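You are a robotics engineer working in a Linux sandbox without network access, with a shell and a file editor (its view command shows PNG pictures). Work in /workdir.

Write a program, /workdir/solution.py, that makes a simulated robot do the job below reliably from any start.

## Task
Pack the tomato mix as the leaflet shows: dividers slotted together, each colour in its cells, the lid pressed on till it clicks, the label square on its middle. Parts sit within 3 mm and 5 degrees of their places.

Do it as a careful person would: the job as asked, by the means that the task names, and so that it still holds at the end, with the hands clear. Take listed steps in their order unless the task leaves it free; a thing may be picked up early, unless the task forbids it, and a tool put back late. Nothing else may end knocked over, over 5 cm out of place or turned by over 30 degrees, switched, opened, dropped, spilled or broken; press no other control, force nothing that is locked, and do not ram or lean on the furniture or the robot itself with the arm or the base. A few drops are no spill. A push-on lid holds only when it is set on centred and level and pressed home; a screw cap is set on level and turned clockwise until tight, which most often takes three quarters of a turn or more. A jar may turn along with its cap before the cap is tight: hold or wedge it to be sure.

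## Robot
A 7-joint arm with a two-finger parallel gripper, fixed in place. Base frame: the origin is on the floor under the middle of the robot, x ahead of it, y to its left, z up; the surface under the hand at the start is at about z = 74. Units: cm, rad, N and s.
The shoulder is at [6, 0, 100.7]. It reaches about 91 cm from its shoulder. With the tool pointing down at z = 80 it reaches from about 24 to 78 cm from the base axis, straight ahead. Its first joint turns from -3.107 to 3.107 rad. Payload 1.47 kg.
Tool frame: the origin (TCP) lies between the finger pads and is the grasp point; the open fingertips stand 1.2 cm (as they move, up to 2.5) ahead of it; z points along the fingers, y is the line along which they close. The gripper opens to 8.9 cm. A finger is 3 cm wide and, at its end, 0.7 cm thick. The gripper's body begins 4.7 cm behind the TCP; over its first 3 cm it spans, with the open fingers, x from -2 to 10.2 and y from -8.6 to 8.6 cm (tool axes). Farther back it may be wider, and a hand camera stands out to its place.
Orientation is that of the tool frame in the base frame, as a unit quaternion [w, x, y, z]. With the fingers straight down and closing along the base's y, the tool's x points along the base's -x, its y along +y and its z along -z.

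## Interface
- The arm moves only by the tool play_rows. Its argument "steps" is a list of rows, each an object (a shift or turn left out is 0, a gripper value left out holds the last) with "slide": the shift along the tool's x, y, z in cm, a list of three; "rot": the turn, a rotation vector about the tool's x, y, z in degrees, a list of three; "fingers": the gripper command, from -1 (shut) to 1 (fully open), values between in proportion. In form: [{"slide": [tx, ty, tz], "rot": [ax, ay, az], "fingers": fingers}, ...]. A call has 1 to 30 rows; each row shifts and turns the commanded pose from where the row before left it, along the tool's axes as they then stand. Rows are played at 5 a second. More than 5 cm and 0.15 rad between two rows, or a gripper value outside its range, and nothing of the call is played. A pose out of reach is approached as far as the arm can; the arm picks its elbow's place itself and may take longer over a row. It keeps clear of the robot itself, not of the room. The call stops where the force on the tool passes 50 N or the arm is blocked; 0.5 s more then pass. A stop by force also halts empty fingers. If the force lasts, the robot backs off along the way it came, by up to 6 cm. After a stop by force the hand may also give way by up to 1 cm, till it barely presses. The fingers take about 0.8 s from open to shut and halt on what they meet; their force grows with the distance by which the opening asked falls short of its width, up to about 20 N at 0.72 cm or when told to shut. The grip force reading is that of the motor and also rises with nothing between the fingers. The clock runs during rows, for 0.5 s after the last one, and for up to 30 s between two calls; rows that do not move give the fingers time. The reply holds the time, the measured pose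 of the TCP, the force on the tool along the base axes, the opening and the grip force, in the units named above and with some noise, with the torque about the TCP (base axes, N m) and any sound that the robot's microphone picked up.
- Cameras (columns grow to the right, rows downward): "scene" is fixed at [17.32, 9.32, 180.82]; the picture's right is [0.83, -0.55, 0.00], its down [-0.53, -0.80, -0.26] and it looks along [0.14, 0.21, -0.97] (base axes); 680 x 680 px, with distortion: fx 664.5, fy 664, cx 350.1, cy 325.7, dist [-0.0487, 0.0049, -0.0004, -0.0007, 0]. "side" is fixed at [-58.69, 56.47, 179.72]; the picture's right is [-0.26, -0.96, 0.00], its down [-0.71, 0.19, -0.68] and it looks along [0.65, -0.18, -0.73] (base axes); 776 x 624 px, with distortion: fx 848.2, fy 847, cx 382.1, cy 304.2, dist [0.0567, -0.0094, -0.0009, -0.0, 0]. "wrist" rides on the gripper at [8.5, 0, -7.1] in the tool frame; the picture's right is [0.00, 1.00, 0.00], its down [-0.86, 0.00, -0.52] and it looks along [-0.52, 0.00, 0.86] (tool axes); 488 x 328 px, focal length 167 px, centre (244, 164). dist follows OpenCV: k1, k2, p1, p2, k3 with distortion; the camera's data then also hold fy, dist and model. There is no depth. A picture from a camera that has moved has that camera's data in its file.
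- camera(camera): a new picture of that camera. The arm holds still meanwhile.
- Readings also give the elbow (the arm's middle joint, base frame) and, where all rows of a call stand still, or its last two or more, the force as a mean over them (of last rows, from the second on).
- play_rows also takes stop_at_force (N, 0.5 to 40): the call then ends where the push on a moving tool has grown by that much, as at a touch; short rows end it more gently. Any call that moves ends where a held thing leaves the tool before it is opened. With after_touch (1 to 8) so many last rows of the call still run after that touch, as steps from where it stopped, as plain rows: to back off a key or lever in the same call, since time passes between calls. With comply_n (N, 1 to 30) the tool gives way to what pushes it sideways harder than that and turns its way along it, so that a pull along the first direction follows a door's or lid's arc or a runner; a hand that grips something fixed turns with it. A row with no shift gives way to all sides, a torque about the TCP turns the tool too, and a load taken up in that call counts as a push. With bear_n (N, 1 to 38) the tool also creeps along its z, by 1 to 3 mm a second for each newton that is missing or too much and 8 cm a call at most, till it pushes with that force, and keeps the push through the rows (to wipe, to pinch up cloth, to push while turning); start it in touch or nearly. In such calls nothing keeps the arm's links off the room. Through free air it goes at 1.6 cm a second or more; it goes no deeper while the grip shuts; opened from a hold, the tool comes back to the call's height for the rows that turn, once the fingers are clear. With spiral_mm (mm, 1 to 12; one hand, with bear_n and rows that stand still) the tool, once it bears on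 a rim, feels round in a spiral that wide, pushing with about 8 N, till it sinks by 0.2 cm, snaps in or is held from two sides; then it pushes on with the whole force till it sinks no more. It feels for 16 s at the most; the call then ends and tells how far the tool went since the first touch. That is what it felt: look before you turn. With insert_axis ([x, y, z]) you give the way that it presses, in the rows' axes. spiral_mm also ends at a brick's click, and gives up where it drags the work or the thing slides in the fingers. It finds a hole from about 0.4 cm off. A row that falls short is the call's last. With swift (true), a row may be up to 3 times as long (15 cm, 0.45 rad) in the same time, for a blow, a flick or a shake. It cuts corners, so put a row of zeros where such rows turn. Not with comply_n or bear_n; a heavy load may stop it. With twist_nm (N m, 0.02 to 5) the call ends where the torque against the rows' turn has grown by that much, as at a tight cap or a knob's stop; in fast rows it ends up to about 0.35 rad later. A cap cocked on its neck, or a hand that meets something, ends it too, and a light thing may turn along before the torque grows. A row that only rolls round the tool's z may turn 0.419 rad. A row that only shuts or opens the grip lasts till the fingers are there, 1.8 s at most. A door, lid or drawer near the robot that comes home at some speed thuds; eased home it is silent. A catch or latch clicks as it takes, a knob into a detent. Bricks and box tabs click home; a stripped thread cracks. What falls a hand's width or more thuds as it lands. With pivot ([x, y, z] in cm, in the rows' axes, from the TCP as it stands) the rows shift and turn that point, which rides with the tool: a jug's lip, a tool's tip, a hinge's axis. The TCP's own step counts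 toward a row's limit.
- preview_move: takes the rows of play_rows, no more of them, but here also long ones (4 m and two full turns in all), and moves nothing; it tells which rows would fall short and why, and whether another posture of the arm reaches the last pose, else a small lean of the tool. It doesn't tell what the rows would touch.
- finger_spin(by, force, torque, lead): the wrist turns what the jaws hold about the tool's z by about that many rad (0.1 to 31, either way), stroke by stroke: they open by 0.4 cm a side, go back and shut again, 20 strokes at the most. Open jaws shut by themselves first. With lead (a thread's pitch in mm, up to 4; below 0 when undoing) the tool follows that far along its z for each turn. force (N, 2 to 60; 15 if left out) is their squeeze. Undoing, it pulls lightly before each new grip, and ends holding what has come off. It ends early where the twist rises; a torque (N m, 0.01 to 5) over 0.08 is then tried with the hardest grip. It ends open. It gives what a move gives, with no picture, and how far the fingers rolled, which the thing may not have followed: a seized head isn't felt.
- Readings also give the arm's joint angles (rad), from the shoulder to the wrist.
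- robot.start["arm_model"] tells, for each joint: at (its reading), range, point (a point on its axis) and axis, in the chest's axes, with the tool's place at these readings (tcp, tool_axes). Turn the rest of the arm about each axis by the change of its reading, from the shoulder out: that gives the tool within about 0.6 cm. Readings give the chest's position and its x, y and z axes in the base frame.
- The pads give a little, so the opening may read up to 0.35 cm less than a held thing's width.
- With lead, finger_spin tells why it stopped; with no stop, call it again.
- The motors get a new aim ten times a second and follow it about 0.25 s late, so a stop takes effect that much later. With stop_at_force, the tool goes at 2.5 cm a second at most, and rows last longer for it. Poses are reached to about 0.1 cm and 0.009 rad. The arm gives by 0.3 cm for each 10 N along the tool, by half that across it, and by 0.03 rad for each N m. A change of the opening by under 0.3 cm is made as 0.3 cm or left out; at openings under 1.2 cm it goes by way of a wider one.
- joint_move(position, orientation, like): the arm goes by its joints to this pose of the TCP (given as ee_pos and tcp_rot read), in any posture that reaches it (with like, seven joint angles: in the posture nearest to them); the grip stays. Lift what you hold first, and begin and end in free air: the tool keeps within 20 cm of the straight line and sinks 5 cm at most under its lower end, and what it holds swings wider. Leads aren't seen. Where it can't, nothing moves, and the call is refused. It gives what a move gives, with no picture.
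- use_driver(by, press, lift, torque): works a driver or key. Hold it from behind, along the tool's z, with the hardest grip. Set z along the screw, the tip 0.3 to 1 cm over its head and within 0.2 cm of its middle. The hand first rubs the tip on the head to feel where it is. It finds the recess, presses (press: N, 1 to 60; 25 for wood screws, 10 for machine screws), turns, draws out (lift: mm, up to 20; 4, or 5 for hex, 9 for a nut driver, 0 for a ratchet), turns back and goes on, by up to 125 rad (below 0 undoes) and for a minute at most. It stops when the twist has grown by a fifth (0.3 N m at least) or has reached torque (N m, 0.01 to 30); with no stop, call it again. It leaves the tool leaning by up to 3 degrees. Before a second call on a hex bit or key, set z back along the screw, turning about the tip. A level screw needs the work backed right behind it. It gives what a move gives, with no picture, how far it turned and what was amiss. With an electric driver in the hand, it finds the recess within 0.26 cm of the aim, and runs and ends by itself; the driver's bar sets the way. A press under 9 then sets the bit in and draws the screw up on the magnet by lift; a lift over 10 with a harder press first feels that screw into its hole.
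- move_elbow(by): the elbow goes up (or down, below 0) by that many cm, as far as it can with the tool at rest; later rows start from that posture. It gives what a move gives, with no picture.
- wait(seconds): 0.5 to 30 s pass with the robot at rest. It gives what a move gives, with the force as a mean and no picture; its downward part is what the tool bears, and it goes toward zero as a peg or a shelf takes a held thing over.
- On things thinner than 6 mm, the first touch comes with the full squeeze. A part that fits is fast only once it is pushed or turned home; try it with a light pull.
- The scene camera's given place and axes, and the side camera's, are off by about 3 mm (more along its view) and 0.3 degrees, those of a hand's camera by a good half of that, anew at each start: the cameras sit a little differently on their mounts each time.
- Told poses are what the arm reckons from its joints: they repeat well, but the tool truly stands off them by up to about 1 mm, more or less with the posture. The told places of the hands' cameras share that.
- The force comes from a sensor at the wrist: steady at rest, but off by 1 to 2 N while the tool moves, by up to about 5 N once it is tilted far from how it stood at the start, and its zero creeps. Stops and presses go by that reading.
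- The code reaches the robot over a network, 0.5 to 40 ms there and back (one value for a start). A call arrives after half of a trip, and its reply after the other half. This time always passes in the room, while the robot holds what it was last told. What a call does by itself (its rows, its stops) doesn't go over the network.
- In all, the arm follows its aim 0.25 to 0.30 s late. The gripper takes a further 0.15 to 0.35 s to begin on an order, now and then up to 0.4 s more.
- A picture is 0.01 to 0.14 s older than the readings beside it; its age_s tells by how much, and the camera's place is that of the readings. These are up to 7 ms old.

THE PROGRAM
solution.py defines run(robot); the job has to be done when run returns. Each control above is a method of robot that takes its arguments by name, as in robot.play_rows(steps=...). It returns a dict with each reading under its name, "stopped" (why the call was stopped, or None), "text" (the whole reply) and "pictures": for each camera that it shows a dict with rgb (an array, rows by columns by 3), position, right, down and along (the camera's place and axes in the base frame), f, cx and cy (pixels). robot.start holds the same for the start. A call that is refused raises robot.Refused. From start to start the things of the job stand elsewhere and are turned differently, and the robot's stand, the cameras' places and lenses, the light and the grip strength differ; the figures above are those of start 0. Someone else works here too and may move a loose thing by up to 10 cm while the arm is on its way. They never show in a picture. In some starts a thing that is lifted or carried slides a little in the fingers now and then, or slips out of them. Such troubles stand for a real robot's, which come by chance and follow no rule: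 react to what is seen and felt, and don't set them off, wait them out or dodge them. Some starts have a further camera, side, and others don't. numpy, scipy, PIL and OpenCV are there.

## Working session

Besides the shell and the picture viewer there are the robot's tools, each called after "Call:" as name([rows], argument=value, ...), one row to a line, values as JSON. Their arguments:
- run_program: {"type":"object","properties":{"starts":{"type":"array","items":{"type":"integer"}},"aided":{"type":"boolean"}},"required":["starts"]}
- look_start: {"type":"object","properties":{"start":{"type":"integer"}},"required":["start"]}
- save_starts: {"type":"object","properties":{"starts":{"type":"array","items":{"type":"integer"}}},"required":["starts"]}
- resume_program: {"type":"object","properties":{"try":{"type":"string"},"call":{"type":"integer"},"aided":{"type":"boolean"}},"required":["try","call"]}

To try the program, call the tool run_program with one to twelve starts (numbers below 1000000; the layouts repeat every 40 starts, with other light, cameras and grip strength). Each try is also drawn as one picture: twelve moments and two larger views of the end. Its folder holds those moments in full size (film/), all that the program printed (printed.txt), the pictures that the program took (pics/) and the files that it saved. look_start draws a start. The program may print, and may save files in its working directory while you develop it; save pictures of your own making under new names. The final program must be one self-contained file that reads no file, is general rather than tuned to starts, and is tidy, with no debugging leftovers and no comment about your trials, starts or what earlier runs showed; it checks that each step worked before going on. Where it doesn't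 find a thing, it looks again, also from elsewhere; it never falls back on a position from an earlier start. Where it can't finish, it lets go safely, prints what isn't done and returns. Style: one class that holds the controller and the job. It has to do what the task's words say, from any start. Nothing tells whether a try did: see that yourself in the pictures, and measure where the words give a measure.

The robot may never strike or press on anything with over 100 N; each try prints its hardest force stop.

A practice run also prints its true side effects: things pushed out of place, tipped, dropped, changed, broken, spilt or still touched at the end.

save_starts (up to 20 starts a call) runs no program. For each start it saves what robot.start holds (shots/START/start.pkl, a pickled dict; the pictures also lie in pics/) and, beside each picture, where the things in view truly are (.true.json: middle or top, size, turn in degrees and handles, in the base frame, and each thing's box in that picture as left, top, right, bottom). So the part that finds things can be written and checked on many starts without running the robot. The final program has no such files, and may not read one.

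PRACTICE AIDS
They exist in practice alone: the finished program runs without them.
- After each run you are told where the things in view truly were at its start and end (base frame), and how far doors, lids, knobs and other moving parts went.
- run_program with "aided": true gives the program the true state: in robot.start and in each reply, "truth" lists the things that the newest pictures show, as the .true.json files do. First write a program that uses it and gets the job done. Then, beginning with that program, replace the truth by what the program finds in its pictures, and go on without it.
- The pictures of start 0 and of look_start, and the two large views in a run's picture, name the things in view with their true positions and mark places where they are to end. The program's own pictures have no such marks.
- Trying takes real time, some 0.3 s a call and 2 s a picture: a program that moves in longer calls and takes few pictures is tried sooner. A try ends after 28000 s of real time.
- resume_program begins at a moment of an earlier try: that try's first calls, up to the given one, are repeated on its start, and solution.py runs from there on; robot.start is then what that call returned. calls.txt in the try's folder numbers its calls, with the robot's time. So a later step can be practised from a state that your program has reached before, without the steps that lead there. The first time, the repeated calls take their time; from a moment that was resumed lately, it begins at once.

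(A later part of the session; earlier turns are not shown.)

Call:
resume_program(try="050_start32", call=130, aided=true)

```text
start 32: the program ran to its end; ended at 281 s after 80 calls; force stops 0; side effects: none; picture: runs/051_start32/film.png
truly, at the start (base frame, cm): long divider middle [65.0, 10.9, 76.1], turned -68.0 degrees; short divider middle [53.9, 6.4, 76.1], turned -68.0 degrees; short divider middle [57.6, 7.9, 76.1], turned -68.0 degrees; short divider middle [61.3, 9.4, 76.1], turned -68.0 degrees; cocktail tomato middle [36.7, 53.7, 76.0], turned -129.0 degrees; cocktail tomato middle [40.1, 68.5, 76.0], turned -82.0 degrees; cocktail tomato middle [27.2, 52.7, 76.0], turned -35.0 degrees; cocktail tomato middle [41.1, 59.0, 76.0], turned 12.0 degrees; cocktail tomato middle [45.4, 64.2, 76.0], turned 59.0 degrees; cocktail tomato middle [31.5, 58.0, 76.0], turned 106.0 degrees; cocktail tomato middle [35.8, 63.3, 76.0], turned 153.0 degrees; cocktail tomato middle [32.4, 48.4, 76.0], turned -160.0 degrees; tomato label middle [15.5, 66.9, 81.0], turned -54.0 degrees; domed lid middle [67.8, 25.1, 75.0], turned -44.0 degrees; divider rack middle [59.4, 8.6, 74.7], turned -68.0 degrees; cell punnet middle [44.5, 33.9, 76.6], turned -45.0 degrees
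truly, at the end (base frame, cm): long divider middle [44.7, 34.0, 76.5], turned -45.0 degrees; short divider middle [41.3, 37.5, 76.5], turned 45.0 degrees; short divider middle [44.7, 34.0, 76.5], turned 45.0 degrees; short divider middle [48.1, 30.6, 76.5], turned 45.0 degrees; cocktail tomato middle [41.4, 40.7, 76.6], turned -139.0 degrees; cocktail tomato middle [40.1, 68.5, 76.0], turned -82.0 degrees; cocktail tomato middle [27.2, 52.7, 76.0], turned -35.0 degrees; cocktail tomato middle [41.1, 59.0, 76.0], turned 12.0 degrees; cocktail tomato middle [45.4, 64.2, 76.0], turned 59.0 degrees; cocktail tomato middle [31.5, 58.0, 76.0], turned 106.0 degrees; cocktail tomato middle [35.8, 63.3, 76.0], turned 153.0 degrees; cocktail tomato middle [32.4, 48.4, 76.0], turned -160.0 degrees; tomato label middle [15.5, 66.9, 81.0], turned -54.0 degrees; domed lid middle [67.8, 25.1, 75.0], turned -44.0 degrees; cell punnet middle [44.7, 34.0, 76.6], turned -45.0 degrees; pulp tray middle [36.3, 58.5, 74.7], turned -39.0 degrees

twist 90 w 2.9 o 2.73 tips 77.83 f [ 0.4 -0.2  0.8] o 2.75 -> 2.44 0N tomato [-7.2  2.3] 76.6 0
twist 90 w 2.7 o 2.65 tips 77.82 f [ 0.4 -0.2  0.3] o 2.65 -> 2.29 1N tomato [-7.3  2.3] 76.6 0
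twist 90 w 2.5 o 2.52 tips 77.83 f [ 0.3 -0.4  0.8] o 2.52 -> 2.08 0N tomato [-7.3  2.3] 76.6 0
twist 45 w 2.7 o 2.65 tips 78.59 f [0.5 0.2 0.9] o 2.65 -> 2.25 0N tomato [-7.3  2.3] 76.6 0
twist 45 w 2.4 o 2.44 tips 78.59 f [ 0.3 -0.2  1.1] o 2.44 -> 1.91 0N tomato [-7.3  2.4] 76.6 0
t 280.7 calls 210 []
```

```bash
cd /workdir && grep -v '^ *$' runs/$(ls runs | tail -1)/printed.txt | cut -c1-200
```

```text
twist 0 w 2.9 o 2.88 tips 77.91 f [-0.1 -0.2  0.3] o 2.88 -> 2.48 0N tomato [-7.1  2.3] 76.6 0
twist 0 w 2.7 o 2.69 tips 77.86 f [ 0.1 -0.1  0.7] o 2.69 -> 2.31 0N tomato [-7.1  2.4] 76.6 0
twist 0 w 2.5 o 2.48 tips 77.85 f [0.  0.  1.2] o 2.48 -> 1.91 1N tomato [-7.   2.4] 76.6 0
twist 90 w 2.9 o 2.73 tips 77.83 f [ 0.4 -0.2  0.8] o 2.75 -> 2.44 0N tomato [-7.2  2.3] 76.6 0
twist 90 w 2.7 o 2.65 tips 77.82 f [ 0.4 -0.2  0.3] o 2.65 -> 2.29 1N tomato [-7.3  2.3] 76.6 0
twist 90 w 2.5 o 2.52 tips 77.83 f [ 0.3 -0.4  0.8] o 2.52 -> 2.08 0N tomato [-7.3  2.3] 76.6 0
twist 45 w 2.7 o 2.65 tips 78.59 f [0.5 0.2 0.9] o 2.65 -> 2.25 0N tomato [-7.3  2.3] 76.6 0
twist 45 w 2.4 o 2.44 tips 78.59 f [ 0.3 -0.2  1.1] o 2.44 -> 1.91 0N tomato [-7.3  2.4] 76.6 0
t 280.7 calls 210 []
```

```bash
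cd /workdir && wc -l src/*.py && cat src/a_head.py && cat src/b_motion.py
```

```text
   105 src/a_head.py
   264 src/b_motion.py
   469 src/c_eyes.py
   225 src/collect.py
   719 src/d_job.py
    39 src/drop.py
    83 src/e_dev.py
     4 src/e_run.py
    15 src/exp.py
   124 src/motion0.py
  2047 total
"""Packs the tomato mix: dividers, tomatoes, lid and label. Units: cm, rad, N."""
from functools import partial
from itertools import product
from types import SimpleNamespace

import cv2
import numpy as np
from scipy.optimize import minimize
from scipy.spatial.transform import Rotation

UP = np.array([0.0, 0.0, 1.0])
QUARTER = np.pi / 2

# The robot.
OPEN = 8.9                   # widest opening of the jaws
TIP = 2.48                   # from the TCP to the ends of the shut fingers
TIP_HALF = 1.2               # half the width of a fingertip
MAST = np.array([-10.3, 17.0])
SCOOP = np.radians(40)       # dip of the fingers when they get under a flat divider
LEANS = np.radians([0, 5, 10, 15, 20, 30, 40, 50])

# Heights of the table and of what stands on it.
TABLE = 74.0
RIM = TABLE + 4.6            # the punnet's rim
RACKED = TABLE + 3.6         # top edge of a divider in the rack
SEATED = TABLE + 4.0         # top edge of a divider in the punnet
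IN_TRAY = TABLE + 2.0        # middle of a tomato in the tray
IN_CELL = TABLE + 2.6        # middle of a tomato in its cell
CLOSED = TABLE + 6.0         # top of the lid once it has clicked
DISPENSED = TABLE + 7.05     # the label on its dispenser
CLEAR = TABLE + 12.0         # the TCP travels at least this high

# Sizes of the parts.
PUNNET = (19.8, 10.0, 4.0)
LID = (20.5, 10.8, 2.1)
SKIRT = 0.35                 # height of the lid's outer wall
BOSS = 5.2                   # width of the lid's raised middle
LONG, SHORT, DIVIDER_HEIGHT = 19.0, 9.3, 3.0
BITE = {LONG: 1.5, SHORT: 1.0}   # how deep the fingers take a divider
PITCH = 4.8                  # from cell to cell
RACK_PITCH = 4.0             # from slot to slot
STAND = 10.0                 # so far before the punnet's middle the table is bare
TOMATO = 1.7                 # radius
LABEL = 6.0                  # length
HINGE = 0.7                  # from the label's middle to where its held part bends
DOTS = 1.12                  # from the label's middle to its row of dots
LEAFLET = (42.0, 13.5, 26.5)  # width, and how far back and up it reaches from its foot

# The leaflet's plan as the robot sees it: the front row and the back row, from left to right.
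PLAN = (('red', 'yellow', 'green', 'orange'), ('green', 'orange', 'red', 'yellow'))


def unit(heading):
    return np.array([np.cos(heading), np.sin(heading), 0.0])


def heading_of(vector):
    return np.arctan2(vector[1], vector[0])


def wrap(angle, period=2 * np.pi):
    return (angle + period / 2) % period - period / 2


def turn(vector):
    return cv2.Rodrigues(np.asarray(vector, float))[0]


def turn_of(matrix):
    return Rotation.from_matrix(matrix).as_rotvec()


def at_height(point, z):
    return np.array([point[0], point[1], z], float)


def apart(a, b):
    """The level distance between two points."""
    return np.hypot(a[0] - b[0], a[1] - b[1])


def corners(xs, ys, zs):
    return np.array(list(product(xs, ys, zs)), float)


def hand(heading, lean=(0.0, 0.0)):
    """Tool axes: fingers down, camera toward heading, then tipped toward the level vector lean."""
    x = unit(heading)
    return turn([lean[1], -lean[0], 0]) @ np.column_stack([x, np.cross(-UP, x), -UP])


def unhand(R):
    """The heading and lean from which hand() makes these tool axes."""
    level = np.hypot(R[0, 2], R[1, 2])
    lean = R[:2, 2] * np.arctan2(level, -R[2, 2]) / max(level, 1e-9)
    return heading_of(turn([-lean[1], lean[0], 0]) @ R[:, 0]), lean


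def sideways(heading, pitch):
    """Tool axes: fingers toward heading and dipped by pitch, one above the other."""
    return hand(heading + QUARTER, unit(heading) * (QUARTER - pitch))


class Packer:
    """The controller and the job. A step that goes wrong raises RuntimeError and is tried again."""

    def __init__(self, robot):
        self.robot = robot
        start = robot.start
        self.sounds = ''
        self.read(start)
        self.aim = (self.p, self.R)

        model, chest = start['arm_model'], np.array(start['chest position'])
        self.rest = np.array(model['at'])
        self.limits = np.array(model['range']) + [0.1, -0.1]
        self.joint_points = np.array(model['point']) + chest
        self.joint_axes = np.array(model['axis']) / np.linalg.norm(model['axis'], axis=1)[:, None]
        self.rest_pose = (np.array(model['tcp']) + chest,
                          Rotation.from_matrix(np.transpose(model['tool_axes'])).as_matrix())
        self.shoulder = self.joint_points[1]

        wrist, scene = start['pictures']['wrist'], start['pictures']['scene']
        self.mount = self.R.T @ (wrist['position'] - self.p)
        self.mount_axes = np.array([wrist['right'], wrist['down'], wrist['along']]) @ self.R
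        self.mount_error = np.zeros(6)
        eye, sight = np.array(scene['position']), np.array(scene['along'])
        self.centre = eye + sight * (TABLE - eye[2]) / sight[2]
        self.gains = {}          # each camera's white balance
        self.overview = None     # the last picture of the whole table
        self.punnet = None       # (x, y, heading) of the punnet's rim
        self.leaflet = None      # the middle and heading of its foot
        self.grip = None         # the tool's pose in the frame of the held part
        self.taken_at = None     # the tool's pose when it took that part
        self.tries = 0           # how often the step in work has gone wrong
        self.trail = []          # where the part in work was seen or left the fingers, latest last
        self.slot = None         # place and heading of the last divider taken from the rack
        self.seated = []         # length and place of each divider in the punnet
        self.label = None        # how the label sits in the fingers
        self.lid_rest = None     # the lid's place and heading while it rests loose on the punnet

    # ---------------------------------------------------------------- the arm's geometry

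    def forward(self, q):
        """The tool's place and axes, and the joints' points and axes, at joint angles q."""
        R, t, points, axes = np.eye(3), np.zeros(3), [], []
        for point, axis, angle in zip(self.joint_points, self.joint_axes, q - self.rest):
            points.append(R @ point + t)
            axes.append(R @ axis)
            step = turn(axis * angle)
            t, R = t + R @ (point - step @ point), R @ step
        return R @ self.rest_pose[0] + t, R @ self.rest_pose[1], np.array(points), np.array(axes)

    def inverse(self, p, R, seed=None):
        """Joint angles near seed (elbow up if left out) that reach the pose, or None."""
        if seed is None:
            seed = [self.azimuth(p), 0.3, 0, 1.5, 0, 1.2, wrap(self.azimuth(p) - unhand(R)[0])]
        q = np.array(seed, float)
        for k in range(80):
            now, axes_now, points, axes = self.forward(q)
            miss = np.r_[(p - now) / 30, cv2.Rodrigues(R @ axes_now.T)[0].ravel()]
            jacobian = np.vstack([np.cross(axes, now - points).T / 30, axes.T])
            solver = jacobian.T @ np.linalg.inv(jacobian @ jacobian.T + 1e-3 * np.eye(6))
            change = solver @ miss
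            if k < 50:
                change += (np.eye(7) - solver @ jacobian)[:, 2] * (seed[2] - q[2]) / 2
            size = np.abs(change).max()
            q = np.clip(q + change * 0.3 / max(size, 0.3), *self.limits.T)
            if size < 1e-4:
                break
        return q if np.linalg.norm(miss) < 2e-3 else None

    def azimuth(self, point):
        return heading_of(point - self.shoulder)

    def easy(self, point, heading):
        """Of heading and its opposite, the one that twists the wrist less at point."""
        return self.azimuth(point) + wrap(heading - self.azimuth(point), np.pi)

    def reaches(self, p, R, margin=0.8):
        return self.inverse(p + margin * unit(self.azimuth(p)), R) is not None

    def clears_leaflet(self, p, R):
        if self.leaflet is None:
            return True
        body = np.r_[corners((0, 5, 10.2), (-2.5, 2.5), (-4.7,)), corners((-2, 2), (-8.6, 8.6), (-4.7,))]
        foot, heading = self.leaflet
        (right, back, up), (width, depth, height) = ((p + body @ R.T - foot) @ turn(UP * heading)).T, LEAFLET
        return np.all((np.abs(right) > width / 2 + 1.5) | (back < up * depth / height - 1))

    def pointing_at(self, point, back, heading):
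        """The most upright pose in reach that has point on the tool's axis, back cm ahead of the TCP."""
        for lean in LEANS:
            R = hand(heading, unit(self.azimuth(point)) * lean)
            p = point - R[:, 2] * back
            if self.clears_leaflet(p, R) and self.reaches(p + UP * 4, R):
                return p, R
        raise RuntimeError('it is out of reach')

    def in_plane(self, point, back, heading, pivot):
        """As pointing_at, but the tool leans within the upright plane of that heading. Where that is not
        enough, the plane tips about its line at height pivot. Gives the pose, and the pose before tipping."""
        axis, middle = -unit(heading) * np.sign(wrap(heading - self.azimuth(point))), at_height(point, pivot)
        for tip, lean in sorted(product(LEANS[:4], LEANS), key=lambda pair: 5 * pair[0] + pair[1]):
            R, tipping = hand(heading, unit(heading) * lean), turn(axis * tip)
            p = point - R[:, 2] * back
            pose = middle + tipping @ (p - middle), tipping @ R
            if self.reaches(pose[0] + UP * 4, pose[1]):
                return pose, (p, R)
        raise RuntimeError('it is out of reach')

    @staticmethod
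    def tip(width):
        """How far the fingertips stand ahead of the TCP at an opening."""
        return np.interp(width, [3.6, 4.5, 5.3, 6.7, OPEN], [TIP, 2.37, 2.28, 1.97, 1.28])

    # ---------------------------------------------------------------- moving

    def read(self, reply):
        """Keeps a reply's readings and tells whether its move ended at a touch."""
        self.p = np.array(reply['ee_pos'], float)
        self.R = Rotation.from_quat(np.roll(reply['tcp_rot'], -1)).as_matrix()
        self.q = np.array(reply['joint angles'])
        self.opening = reply['opening']
        self.sounds += str(reply.get('heard') or '')
        stopped = reply.get('stopped')
        if not stopped or 'changed by as much' in stopped:
            return bool(stopped)
        self.aim = (self.p, self.R)
        if 'left the tool' in stopped:
            self.grip = self.label = None
            self.trail.append(self.p)
            raise RuntimeError('it slipped out of the fingers')
        raise RuntimeError(f'the arm stopped: {stopped}')

    def line(self, start, end, step):
        """Poses from start to end, a row apart. Wide turns go the way that spares the wrist."""
        (p0, R0), (p1, R1) = start, end
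        twist = turn_of(R0.T @ R1)
        if np.linalg.norm(twist) < 1.0:
            n = int(max(np.linalg.norm(p1 - p0) / step, np.linalg.norm(twist) / min(0.14, step / 10))) + 1
            return [(p0 + (p1 - p0) * t, R0 @ turn(twist * t)) for t in np.arange(1, n + 1) / n]
        (h0, lean0), (h1, lean1) = unhand(R0), unhand(R1)
        a0 = self.azimuth(p0)
        a1 = a0 + wrap(self.azimuth(p1) - a0)
        h0, h1 = a0 + wrap(h0 - a0), a1 + wrap(h1 - a1)
        n = int(max(np.linalg.norm(p1 - p0) / step, np.hypot(h1 - h0, apart(lean1, lean0)) / 0.13)) + 1
        return [(p0 + (p1 - p0) * t, hand(h0 + (h1 - h0) * t, lean0 + (lean1 - lean0) * t))
                for t in np.arange(1, n + 1) / n]

    def go(self, *way, step=4.0, width=None, touch=None):
        """Moves through points or poses, step cm a row at most.
        With touch (N), tells whether a contact ended the move."""
        poses = [self.aim]
        for goal in way:
            poses += self.line(poses[-1], goal if isinstance(goal, tuple) else (goal, poses[-1][1]), step)
        rows = [{'slide': (Ra.T @ (pb - pa)).tolist(), 'rot': np.degrees(turn_of(Ra.T @ Rb)).tolist()}
                for (pa, Ra), (pb, Rb) in zip(poses, poses[1:])]
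        if width is not None:
            rows[0]['fingers'] = self.fingers(width)
        guard = {'stop_at_force': touch} if touch else {}
        for k in range(0, len(rows), 30):
            if self.read(self.robot.play_rows(steps=rows[k:k + 30], **guard)):
                start, course = poses[0][0], poses[-1][0] - poses[0][0]
                self.aim = (start + course * ((self.p - start) @ course) / (course @ course), poses[-1][1])
                return True
        self.aim = poses[-1]
        if not touch and np.linalg.norm(self.p - self.aim[0]) > 1.5:
            self.aim = (self.p, self.R)
            raise RuntimeError('the arm fell short of its aim')
        return False

    def rise(self, by, **how):
        self.go(self.aim[0] + UP * by, **how)

    def lower(self, z, force=4.0, step=0.2):
        """Lowers the TCP to z, or till it is stopped twice at one height; tells whether it was."""
        last = np.inf
        for _ in range(8):
            if self.aim[0][2] < z + 0.05 or not self.go(at_height(self.aim[0], z), step=step, touch=force):
                return False
            if last - self.p[2] < 0.12:
                break
            last = self.p[2]
        return True

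    def travel(self, p, R, height=CLEAR, **how):
        """Up, across at no less than height, and down to the pose."""
        way = [at_height(self.aim[0], height)] if self.aim[0][2] < height - 0.1 else []
        if p[2] < height - 0.1:
            way.append((at_height(p, height), R))
        self.go(*way, (p, R), **how)

    def swing(self, p, R, q=None):
        """Goes to a pose by the joints, well above everything on the table."""
        if self.aim[0][2] < CLEAR + 4:
            self.go(at_height(self.aim[0], CLEAR + 4.5) - 2 * unit(self.azimuth(self.aim[0])))
        q = self.inverse(p, R) if q is None else q
        if q is None:
            raise RuntimeError('it is out of reach')
        self.by_joints(p, R, q)

    def by_joints(self, p, R, q, splits=3):
        """A move that the robot refuses in one piece is made in two halves."""
        quaternion = np.roll(Rotation.from_matrix(R).as_quat(), 1)
        try:
            self.read(self.robot.joint_move(position=p.tolist(), orientation=quaternion.tolist(), like=q.tolist()))
        except self.robot.Refused:
            if not splits:
                raise
            posture = (self.q + q) / 2
            midway, axes = self.forward(posture)[:2]
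            self.by_joints(at_height(midway, max(midway[2], CLEAR + 4)), axes, posture, splits - 1)
            self.by_joints(p, R, q, splits - 1)
        self.aim = (p, R)

    @staticmethod
    def fingers(width):
        return float(np.clip(2 * width / OPEN - 1, -1, 1))

    def jaws(self, width):
        self.read(self.robot.play_rows(steps=[{'fingers': self.fingers(width)}]))
        return self.opening

    # ---------------------------------------------------------------- holding a part

    def hold(self, place, heading, pose=None):
        """Notes that the held part is at place with that heading, with the tool at pose or where it is now."""
        (p, R), back = pose or self.aim, turn(-UP * heading)
        self.grip = (back @ (p - place), back @ R)

    def held(self):
        """The held part's place and heading."""
        spin = self.aim[1] @ self.grip[1].T
        return self.aim[0] - spin @ self.grip[0], heading_of(spin[:, 0])

    def carrying(self, place, heading):
        """The tool's pose that puts the held part at place with that heading."""
        spin = turn(UP * heading)
        return place + spin @ self.grip[0], spin @ self.grip[1]

    def pinch(self, p, R, width, squeeze, holds):
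        """Comes down on a part with the jaws at width and closes them to squeeze.
        They must then read an opening within the range holds."""
        self.go((p + UP * 3.5, R), width=width)
        self.jaws(width)
        if self.lower(p[2], step=0.5) and self.p[2] > p[2] + 0.4:
            raise RuntimeError('the fingers met something on the way down')
        if not holds[0] < self.jaws(squeeze) < holds[1]:
            self.jaws(width)
            raise RuntimeError('the fingers missed it')
        self.taken_at = (p, R, width)

    def release(self, width):
        self.grip = None
        self.trail.append(self.p)
        self.jaws(width)

    def let_go(self):
        """Sets what is held back where it was taken, and raises the hand. A label stays in the fingers."""
        if self.grip is not None:
            p, R, width = self.taken_at
            self.travel(p + UP * 4, R, step=2.0)
            self.lower(p[2], step=0.4)
            self.release(width)
        self.go(at_height(self.aim[0], max(self.aim[0][2], CLEAR)))
        if self.label is None:
            self.jaws(OPEN)
        self.swing(*self.lookout())
```

```bash
cd /workdir && cat src/d_job.py | head -420
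```

```text
    # ---------------------------------------------------------------- looking round

    def look(self, camera='wrist'):
        self.read(self.robot.wait(seconds=0.5))
        self.aim = (self.p, self.R)
        return self.prepare(self.robot.camera(camera=camera)['pictures'][camera], camera, self.opening)

    def lookout(self, aside=0.0):
        """A high pose from which the wrist camera takes in much of the table."""
        heading = self.azimuth(self.centre) + aside
        return self.shoulder + 42 * unit(heading) + 8 * UP, hand(heading, 0.5 * unit(heading))

    def wide_views(self):
        """Pictures of the whole table: the last one from above, a fresh one, then the hand's own."""
        if self.overview is not None:
            yield self.overview
        away = self.azimuth(self.centre) - 1.4
        self.swing(self.shoulder + 33 * unit(away) + 5 * UP, hand(away))
        self.overview = self.look('scene')
        self.swing(*self.lookout())
        yield self.overview
        for aside in (0.0, -0.6, 0.6):
            self.go(self.lookout(aside))
            yield self.look()

    def find(self, spot, viewpoint, fit, size):
        """Spots a part from afar and measures it from close by.
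        Gives the last picture, the part's place and its heading."""
        outline = corners((-size[0] / 2, size[0] / 2), (-size[1] / 2, size[1] / 2), (0,))
        for wide in self.wide_views():
            for _ in range(2):
                part = spot(wide, self.on_punnet(0, 0, TABLE), 52)
                if part is None:
                    break
                self.blank(wide, self.placed(outline, [*part[0][:2], part[1]], part[0][2]))
                found = self.close_in(spot, viewpoint, fit, part)
                if found is not None:
                    return found
        raise RuntimeError('it is nowhere to be seen')

    def close_in(self, spot, viewpoint, fit, part):
        """Looks from viewpoint(place, heading), and follows the part if it has been moved."""
        for _ in range(4):
            try:
                pose = viewpoint(*part)
            except RuntimeError:
                return None
            self.travel(*pose, width=OPEN)
            pic = self.look()
            here = spot(pic, part[0], 1.5)
            exact = here and fit(pic, *here)
            if exact and apart(exact[0], part[0]) < 1.5 and abs(wrap(exact[1] - part[1], np.pi)) < 0.12:
                return (pic, *exact)
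            moved = exact or spot(pic, part[0], 12)
            if moved is None or not exact and apart(moved[0], part[0]) < 0.2:
                return None
            part = moved
        return None

    def survey(self, near):
        """Pictures of a spot from four sides."""
        near, pics = at_height(near, TABLE + 2), []
        for twist in QUARTER * np.array([-1.5, -0.5, 0.5, 1.5]):
            self.travel(*self.pointing_at(near, 12.0, self.azimuth(near) + twist), width=OPEN)
            pics.append(self.look())
            self.hide_leaflet(pics[-1])
        return pics

    def search(self, spot, elsewhere):
        """Looks for a fallen part along its trail and then elsewhere. Gives what spot(pics, near) makes of it."""
        surveyed = []
        for near in self.trail[::-1] + elsewhere:
            if all(apart(near, other) > 6 for other in surveyed):
                surveyed.append(near)
                found = spot(self.survey(near), near)
                if found is not None and apart(found[0], near) > 4:
                    found = spot(self.survey(found[0]), found[0])
                if found is not None:
                    self.trail.append(found[0])
                    return found
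        return None

    def on_punnet(self, right, back, z):
        """The point so far to the right of and behind the punnet's middle."""
        heading = self.punnet[2]
        return at_height(self.punnet, z) + right * unit(heading) + back * unit(heading + QUARTER)

    def from_punnet(self, points):
        """How far points lie to the right of and behind the punnet's middle."""
        return (points - at_height(self.punnet, 0)) @ turn(UP * self.punnet[2])[:, :2]

    def hide_lookalikes(self, pic):
        """What is packed already, and the leaflet's drawings, must not pass for parts."""
        self.blank(pic, self.placed(corners((-10, 10), (-5.1, 5.1), (0, -4)), self.punnet, RIM))
        self.hide_leaflet(pic)

    def hide_leaflet(self, pic):
        if self.leaflet is not None:
            foot, heading = self.leaflet
            board = np.array([[side, up, up] for side in (-0.5, 0.5) for up in (0.04, 1)]) * LEAFLET
            self.blank(pic, foot + board @ turn(UP * heading).T)

    def find_punnet(self):
        """Measures the punnet from four sides, which also shows how the wrist camera really sits."""
        self.mount_error = np.zeros(6)
        self.swing(*self.lookout())
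        self.look()
        for wide in self.wide_views():
            found = self.spot_punnet(wide, self.centre, 40)
            if found is None:
                continue
            place = found[0]
            heading = self.easy(place, found[1] + QUARTER) - QUARTER
            pics = []
            for twist, z in ((0, 16), (QUARTER, 22), (QUARTER, 13), (np.pi, 16)):
                self.go((at_height(place, TABLE + z), hand(heading + twist)))
                pics.append(self.look())
            found = self.spot_punnet(pics[1], place, 10)
            if found is None:
                continue
            guess = [*found[0][:2], heading + wrap(found[1] - heading, np.pi)]
            x, share = self.fit_punnet(pics, self.fit_punnet(pics[1:2], guess)[0], calibrate=True)
            if share > 0.6:
                self.punnet, self.mount_error = x[:3], x[3:]
                self.leaflet = self.spot_leaflet(wide)
                return
        raise RuntimeError('the punnet is nowhere to be seen')

    def follow_punnet(self, *pics):
        """The punnet has some play in its nest, so it is measured again before each placing."""
        x, share = self.fit_punnet(pics, self.punnet)
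        if share > 0.5:
            self.punnet = x
        elif share < 0.25:
            self.punnet = None
            raise RuntimeError('the punnet is not where it was')

    # ---------------------------------------------------------------- dividers

    def divider_viewpoint(self, length, place, heading):
        """The pose that puts the wrist camera into a divider's plane, between its ends."""
        heading = self.easy(place, heading)
        back, height = (0.0, 8.4) if length == LONG else (5.0, 6.0)
        return self.in_plane(place - back * unit(heading), height, heading, place[2] + height - self.mount[2])[0]

    def take_divider(self, length):
        def spot(pic, near, radius):
            self.hide_lookalikes(pic)
            return self.spot_divider(pic, near, radius, length, RACKED)

        _, place, heading = self.find(spot, partial(self.divider_viewpoint, length),
                                      partial(self.fit_divider, length=length), (length, 2))
        heading = self.easy(place, heading)
        self.slot = (place, heading)
        (p, R), upright = self.in_plane(place - UP * BITE[length], TIP, heading, RACKED - DIVIDER_HEIGHT + 0.4)
        self.pinch(p, R, 2.2, 0.0, (0.1, 0.6))
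        self.hold(place, heading, upright)
        self.go(self.aim[0] + R @ upright[1].T @ UP * 5, step=1.5)

    def check_held_divider(self, pic, length):
        """Measures how the divider sits along the fingers by the end that the camera sees."""
        place, heading = self.held()
        way = unit(heading)
        beyond = (pic.origin - place) @ way > length / 2
        end = self.card_end(pic, place - UP * DIVIDER_HEIGHT * beyond, way, length / 2, 1.2)
        slid = 0.0 if end is None else end - length / 2 + 0.2 * beyond
        self.hold(place + way * slid * (1.0 if abs(slid) > 0.25 else 0.5), heading)

    def slot_heading(self, length):
        return self.easy(self.on_punnet(0, 0, 0), self.punnet[2] + QUARTER * (length == SHORT))

    def divider_is_in(self, length, right):
        heading, seat = self.slot_heading(length), self.on_punnet(right, 0, SEATED)
        self.travel(*self.divider_viewpoint(length, seat, heading), height=SEATED + 6, width=OPEN)
        pic = self.look()
        self.follow_punnet(pic)
        seat = self.on_punnet(right, 0, SEATED)
        found = self.spot_divider(pic, seat, 1.0, length, SEATED, heading + np.radians([-4, -2, 0, 2, 4]))
        return found is not None and abs((found[0] - seat) @ unit(heading + QUARTER)) < 0.35

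    def insert_divider(self, length, right):
        """Lowers the held divider between the punnet's ribs, feeling for them if it meets an edge."""
        heading, above = self.slot_heading(length), RIM + DIVIDER_HEIGHT
        self.travel(*self.carrying(self.on_punnet(right, 0, above + 1.5), heading), step=3.0)
        pic = self.look()
        self.follow_punnet(pic)
        self.check_held_divider(pic, length)
        heading += wrap(self.punnet[2] - heading, QUARTER)
        lowest = SEATED + 0.5 * (1 if length == SHORT else -1)
        for along, aside in ((0, 0), (-0.15, 0), (0.15, 0), (0, 0.15), (0, -0.15), (-0.3, 0), (0.3, 0)):
            top = self.on_punnet(right, 0, above + 0.4) + along * unit(heading) + aside * unit(heading + QUARTER)
            self.go(self.carrying(top, heading), step=1.0)
            self.lower(self.carrying(at_height(top, lowest), heading)[0][2])
            if self.held()[0][2] < SEATED + 1.5:
                self.release(1.4)
                self.rise(2.2, step=1.0)
                return
            self.go(self.carrying(top, heading), step=1.0)
        raise RuntimeError('it does not go in')

    def set_divider(self, length, right):
        """Puts a divider in and presses it down, which also tells whether it is seated."""
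        if not (self.tries and self.divider_is_in(length, right)):
            if not (self.tries and self.retrieve_divider(length)):
                self.take_divider(length)
            self.insert_divider(length, right)
        self.go((self.on_punnet(right, 0, SEATED + 1.8 + TIP), hand(self.slot_heading(length))), width=0.0)
        self.jaws(0.0)
        self.lower(SEATED + TIP - 0.5, step=0.3)
        if self.p[2] > SEATED + TIP + 0.3:
            raise RuntimeError('it stands too high')
        self.rise(2.0)
        if not self.divider_is_in(length, right):
            raise RuntimeError('it is not seen in its place')
        self.seated.append((length, right))

    # ---------------------------------------------------------------- a divider that has fallen

    def racked(self, middle, axes):
        """Whether a divider stands in a slot of the rack."""
        place, heading = self.slot
        along, aside, up = (middle - place) @ turn(UP * heading)
        return (axes[2, 2] > 0.95 and abs(axes[:, 1] @ unit(heading)) < 0.1 and abs(up + DIVIDER_HEIGHT / 2) < 0.5
                and abs(along) < 4 and abs(aside) < 3.5 * RACK_PITCH and abs(wrap(aside, RACK_PITCH)) < 0.6)

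    def spot_fallen_divider(self, length, pics, near):
        """The middle and axes of the divider that is neither seated nor waiting in the rack, or None."""
        def body(size, top, heading):
            box = corners((-size / 2 - 0.3, size / 2 + 0.3), (-0.3, 0.3), (0.2, -DIVIDER_HEIGHT))
            return self.placed(box, [*top[:2], heading], top[2])

        self.mark_card(pics)
        others = [body(size, self.on_punnet(right, 0, SEATED), self.slot_heading(size)) for size, right in self.seated]
        place, heading = self.slot
        for k in (-3, -2, -1, 1, 2, 3):
            top = place + k * RACK_PITCH * unit(heading + QUARTER)
            cover, size = self.card_cover(pics, (top - UP * DIVIDER_HEIGHT / 2)[None], turn(UP * heading)[None], SHORT)
            if cover > 0.25 * size:
                others.append(body(SHORT, top, heading))
        for pic, other in product(pics, others):
            self.blank(pic, other)
        self.mark_card(pics)
        found = self.fit_card(pics, near, length)
        return found and (found[0], self.top_edge_up(pics, *found, length))

    def pinch_fallen(self, middle, R, length, flat):
        """Pinches a fallen divider by its edges or its faces, wherever along it the fingers have room.
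        Gives how far from its middle that is along the tool's x, or None."""
        width, squeeze, holds = (4.0, 2.7, (2.8, 3.3)) if flat else (1.8, 0.0, (0.1, 0.6))
        beyond = 0.45 if flat else 1.2 - DIVIDER_HEIGHT / 2
        offsets = (length / 2 - 0.6) * np.array([0, 0.4, -0.4, 0.9, -0.9])
        for along in np.roll(offsets, 1 - self.tries):
            p = middle + R[:, 0] * along - R[:, 2] * (self.tip(width) - beyond)
            self.travel(p - R[:, 2] * 4.5, R, height=RIM + 5, width=width)
            self.jaws(width)
            if self.go(p, step=0.25, touch=3.0):
                self.go(self.aim[0] - R[:, 2] * 0.08)
            if (p - self.p) @ R[:, 2] < 0.75 and holds[0] < self.jaws(squeeze) < holds[1]:
                self.taken_at = (self.aim[0], R, width)
                self.hold(middle, 0.0)
                self.rise(5.0, step=1.0)
                if self.opening < holds[0]:
                    self.release(width)
                    raise RuntimeError('it slipped out of the fingers')
                return along
            self.jaws(width)
            self.go(p - R[:, 2] * 4.5)
        return None

    def drag_clear(self, middle, axes):
        """Slides a flat divider sideways under the fingertips, away from the nearest wall."""
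        offset = middle - self.on_punnet(0, 0, middle[2])
        inside = np.all(np.abs(self.from_punnet(middle)) < np.array(PUNNET[:2]) / 2)
        way = unit(heading_of(axes[:, 2])) * np.sign(axes[:, 2] @ offset) * (-1 if inside else 1)
        self.travel(middle + UP * (TIP + 4.5), hand(self.easy(middle, heading_of(axes[:, 0]))), width=0.0)
        self.jaws(0.0)
        self.lower(middle[2] + TIP - 1.0, force=3.0)
        self.go(self.aim[0] + 1.8 * way, step=0.3, touch=6.0)
        self.rise(5.0)

    def scoop_corner(self):
        """A corner of the punnet that the hand can come at sideways: its point, and the heading into it."""
        for back, right in product((-1, 1), (1, -1)):
            apex = self.on_punnet(right * PUNNET[0] / 2, back * PUNNET[1] / 2, RIM)
            heading = self.punnet[2] + np.arctan2(-back, -right)
            if all(self.reaches(apex - unit(heading) * out + UP * up, sideways(heading, SCOOP))
                   for out, up in ((2, 1), (6, 6))):
                return apex, heading
        raise RuntimeError('no corner of the punnet is in reach')

    def scoop_divider(self, edge, heading):
        """Slips a finger under the top edge of a divider that lies level, tips it up and takes it by its faces."""
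        R = sideways(heading, SCOOP)
        under = R[:, 1] * -np.sign(R[2, 1])

        def pose(inward, up, width=2.0):
            return edge + unit(heading) * inward + UP * up - R[:, 2] * TIP - under * width / 2, R

        self.travel(*pose(-2.0, 1.0), width=2.0)
        self.go(pose(-0.8, -0.95), pose(0.6, -0.95), step=0.5)
        self.go(pose(0.6, -0.5), pose(0.7, 0.15), pose(1.0, 0.85), pose(1.35, 1.2), step=0.25)
        for width in (1.3, 0.0):
            self.go(pose(1.35, 1.2, max(width, 0.4)), width=width)
        self.rise(3.0, step=1.0)
        if not 0.1 < self.opening < 0.6:
            raise RuntimeError('the fingers missed it')
        self.hold(edge, 0.0)

    def stand_divider(self, length, along):
        """Stands the divider on the table before the punnet and takes it anew, level and by its middle."""
        top = self.on_punnet(0, -STAND, TABLE + DIVIDER_HEIGHT)
        heading = self.easy(top, self.punnet[2])
        p, R = top + UP * (TIP - BITE[length]), hand(heading)
        self.taken_at = (p, R, 1.4)
        self.travel(p + unit(heading) * along + UP * 2.5, R, step=2.0)
        self.lower(p[2] - 0.8)
        self.release(1.3)
        self.go(p, step=0.5)
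        if not 0.1 < self.jaws(0.0) < 0.6:
            raise RuntimeError('the fingers missed it')
        self.hold(top, heading)
        self.rise(5.0, step=1.5)

    def turn_up_divider(self, along, top_side):
        """Lays a divider held by its edges over a corner of the punnet, where a finger gets under its top edge."""
        apex, inward = self.scoop_corner()
        edge = apex - 0.8 * unit(inward)
        R = hand(inward - QUARTER * top_side)
        self.travel(edge + unit(inward) * DIVIDER_HEIGHT / 2 + R[:, 0] * along + UP * (TIP + 1.5), R, step=2.0)
        self.lower(RIM + TIP - 0.5, force=2.5)
        self.release(3.8)
        self.rise(3.0, step=1.0)
        self.scoop_divider(edge, inward)

    def topple_divider(self, along):
        """Lets a divider held upside down fall flat on the table."""
        R = sideways(self.punnet[2] + QUARTER, QUARTER - SCOOP)
        p = self.on_punnet(0, -STAND + 1.5, TABLE) + R[:, 0] * along - R[:, 2] * (TIP + 1.8)
        self.travel(p + UP * 1.5, R, step=2.0)
        self.lower(p[2] - 0.3, force=2.5)
        self.release(1.8)
        self.go(self.aim[0] - R[:, 2] * 2.5, step=0.5)

    def retrieve_divider(self, length):
        """Takes up a divider that has fallen, however it lies, and tells whether there was one."""
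        middle = self.on_punnet(0, 0, 0)
        found = self.slot and self.search(partial(self.spot_fallen_divider, length),
                                          [(self.slot[0] + middle) / 2, middle, self.slot[0]])
        if found is None or self.racked(*found):
            return False
        middle, axes = found
        flat = abs(axes[2, 1]) > abs(axes[2, 2])
        down = axes[:, 1 if flat else 2] * -np.sign(axes[2, 1 if flat else 2])
        x = axes[:, 0] * np.sign(axes[:, 0] @ unit(self.azimuth(middle)))
        R = np.column_stack([x, np.cross(down, x), down])
        along = self.pinch_fallen(middle, R, length, flat)
        if along is None:
            if flat:
                self.drag_clear(middle, axes)
            raise RuntimeError('the fingers find no room round it')
        if flat:
            self.turn_up_divider(along, np.sign(R[:, 1] @ axes[:, 2]))
        elif axes[2, 2] < 0:
            self.topple_divider(along)
            raise RuntimeError('it stood upside down')
        self.stand_divider(length, 0.0 if flat else along)
        return True

    # ---------------------------------------------------------------- tomatoes

    def roomy_heading(self, place, others):
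        """A heading at which the open fingers come down clear of other tomatoes and the punnet."""
        def room(heading):
            pads = self.placed(corners((-1.3, 0, 1.3), (-3.3, 3.3), (0,)), [*place[:2], heading], 0)
            gaps = [apart(pad, other) - TOMATO for pad in pads for other in others]
            gaps += list(np.max(np.abs(self.from_punnet(pads)) - np.array(PUNNET[:2]) / 2, 1) - 0.8)
            return min(gaps + [0.6])

        return max(self.azimuth(place) + np.radians([0, 30, -30, 60, -60, 90]), key=room)

    def take_tomato(self, colour):
        def spot(pic, near, radius):
            self.hide_lookalikes(pic)
            places = [place for place, seen in self.spot_tomatoes(pic, near, radius, IN_TRAY) if seen == colour]
            return (min(places, key=partial(apart, near)), 0.0) if places else None

        def viewpoint(place, _):
            return self.pointing_at(place - 3 * unit(self.azimuth(place)), 9.0, self.azimuth(place))

        def fit(pic, place, _):
            exact = self.fit_tomato(pic, place)
            return None if exact is None else (exact, 0.0)

        pic, place, _ = self.find(spot, viewpoint, fit, (4.4, 4.4))
        others = [other for other, _ in self.spot_tomatoes(pic, place, 8, IN_TRAY) if apart(other, place) > 2]
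        heading = self.roomy_heading(place, others)
        self.pinch(*self.pointing_at(place - UP * 0.3, TIP, heading), 5.4, 3.03, (3.1, 3.9))
        self.hold(place, heading)
        self.rise(5.5, step=1.5)

    def retrieve_tomato(self, colour):
        """Takes up a tomato that has fallen, and tells whether there was one. In a wrong cell
        the fingers only have room on its shoulders."""
        def cell_of(place):
            right, back = self.from_punnet(place)
            row, column = int(np.floor(back / PITCH + 1)), int(np.floor(right / PITCH + 2))
            return (row, column) if 0 <= row < 2 and 0 <= column < 4 and place[2] < IN_CELL + 1.2 else None

        def spot(pics, near):
            places = [place for place in self.locate_tomatoes(pics, near, colour)
                      if cell_of(place) is None or PLAN[cell_of(place)[0]][cell_of(place)[1]] != colour]
            others = [other for other, _ in self.spot_tomatoes(pics[1], near, 14, IN_TRAY)]
            return (min(places, key=partial(apart, near)), others) if places else None

        found = self.search(spot, [self.on_punnet(0, 0, 0)])
        if found is None:
            return False
        place, others = found
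        if cell_of(place) is None:
```

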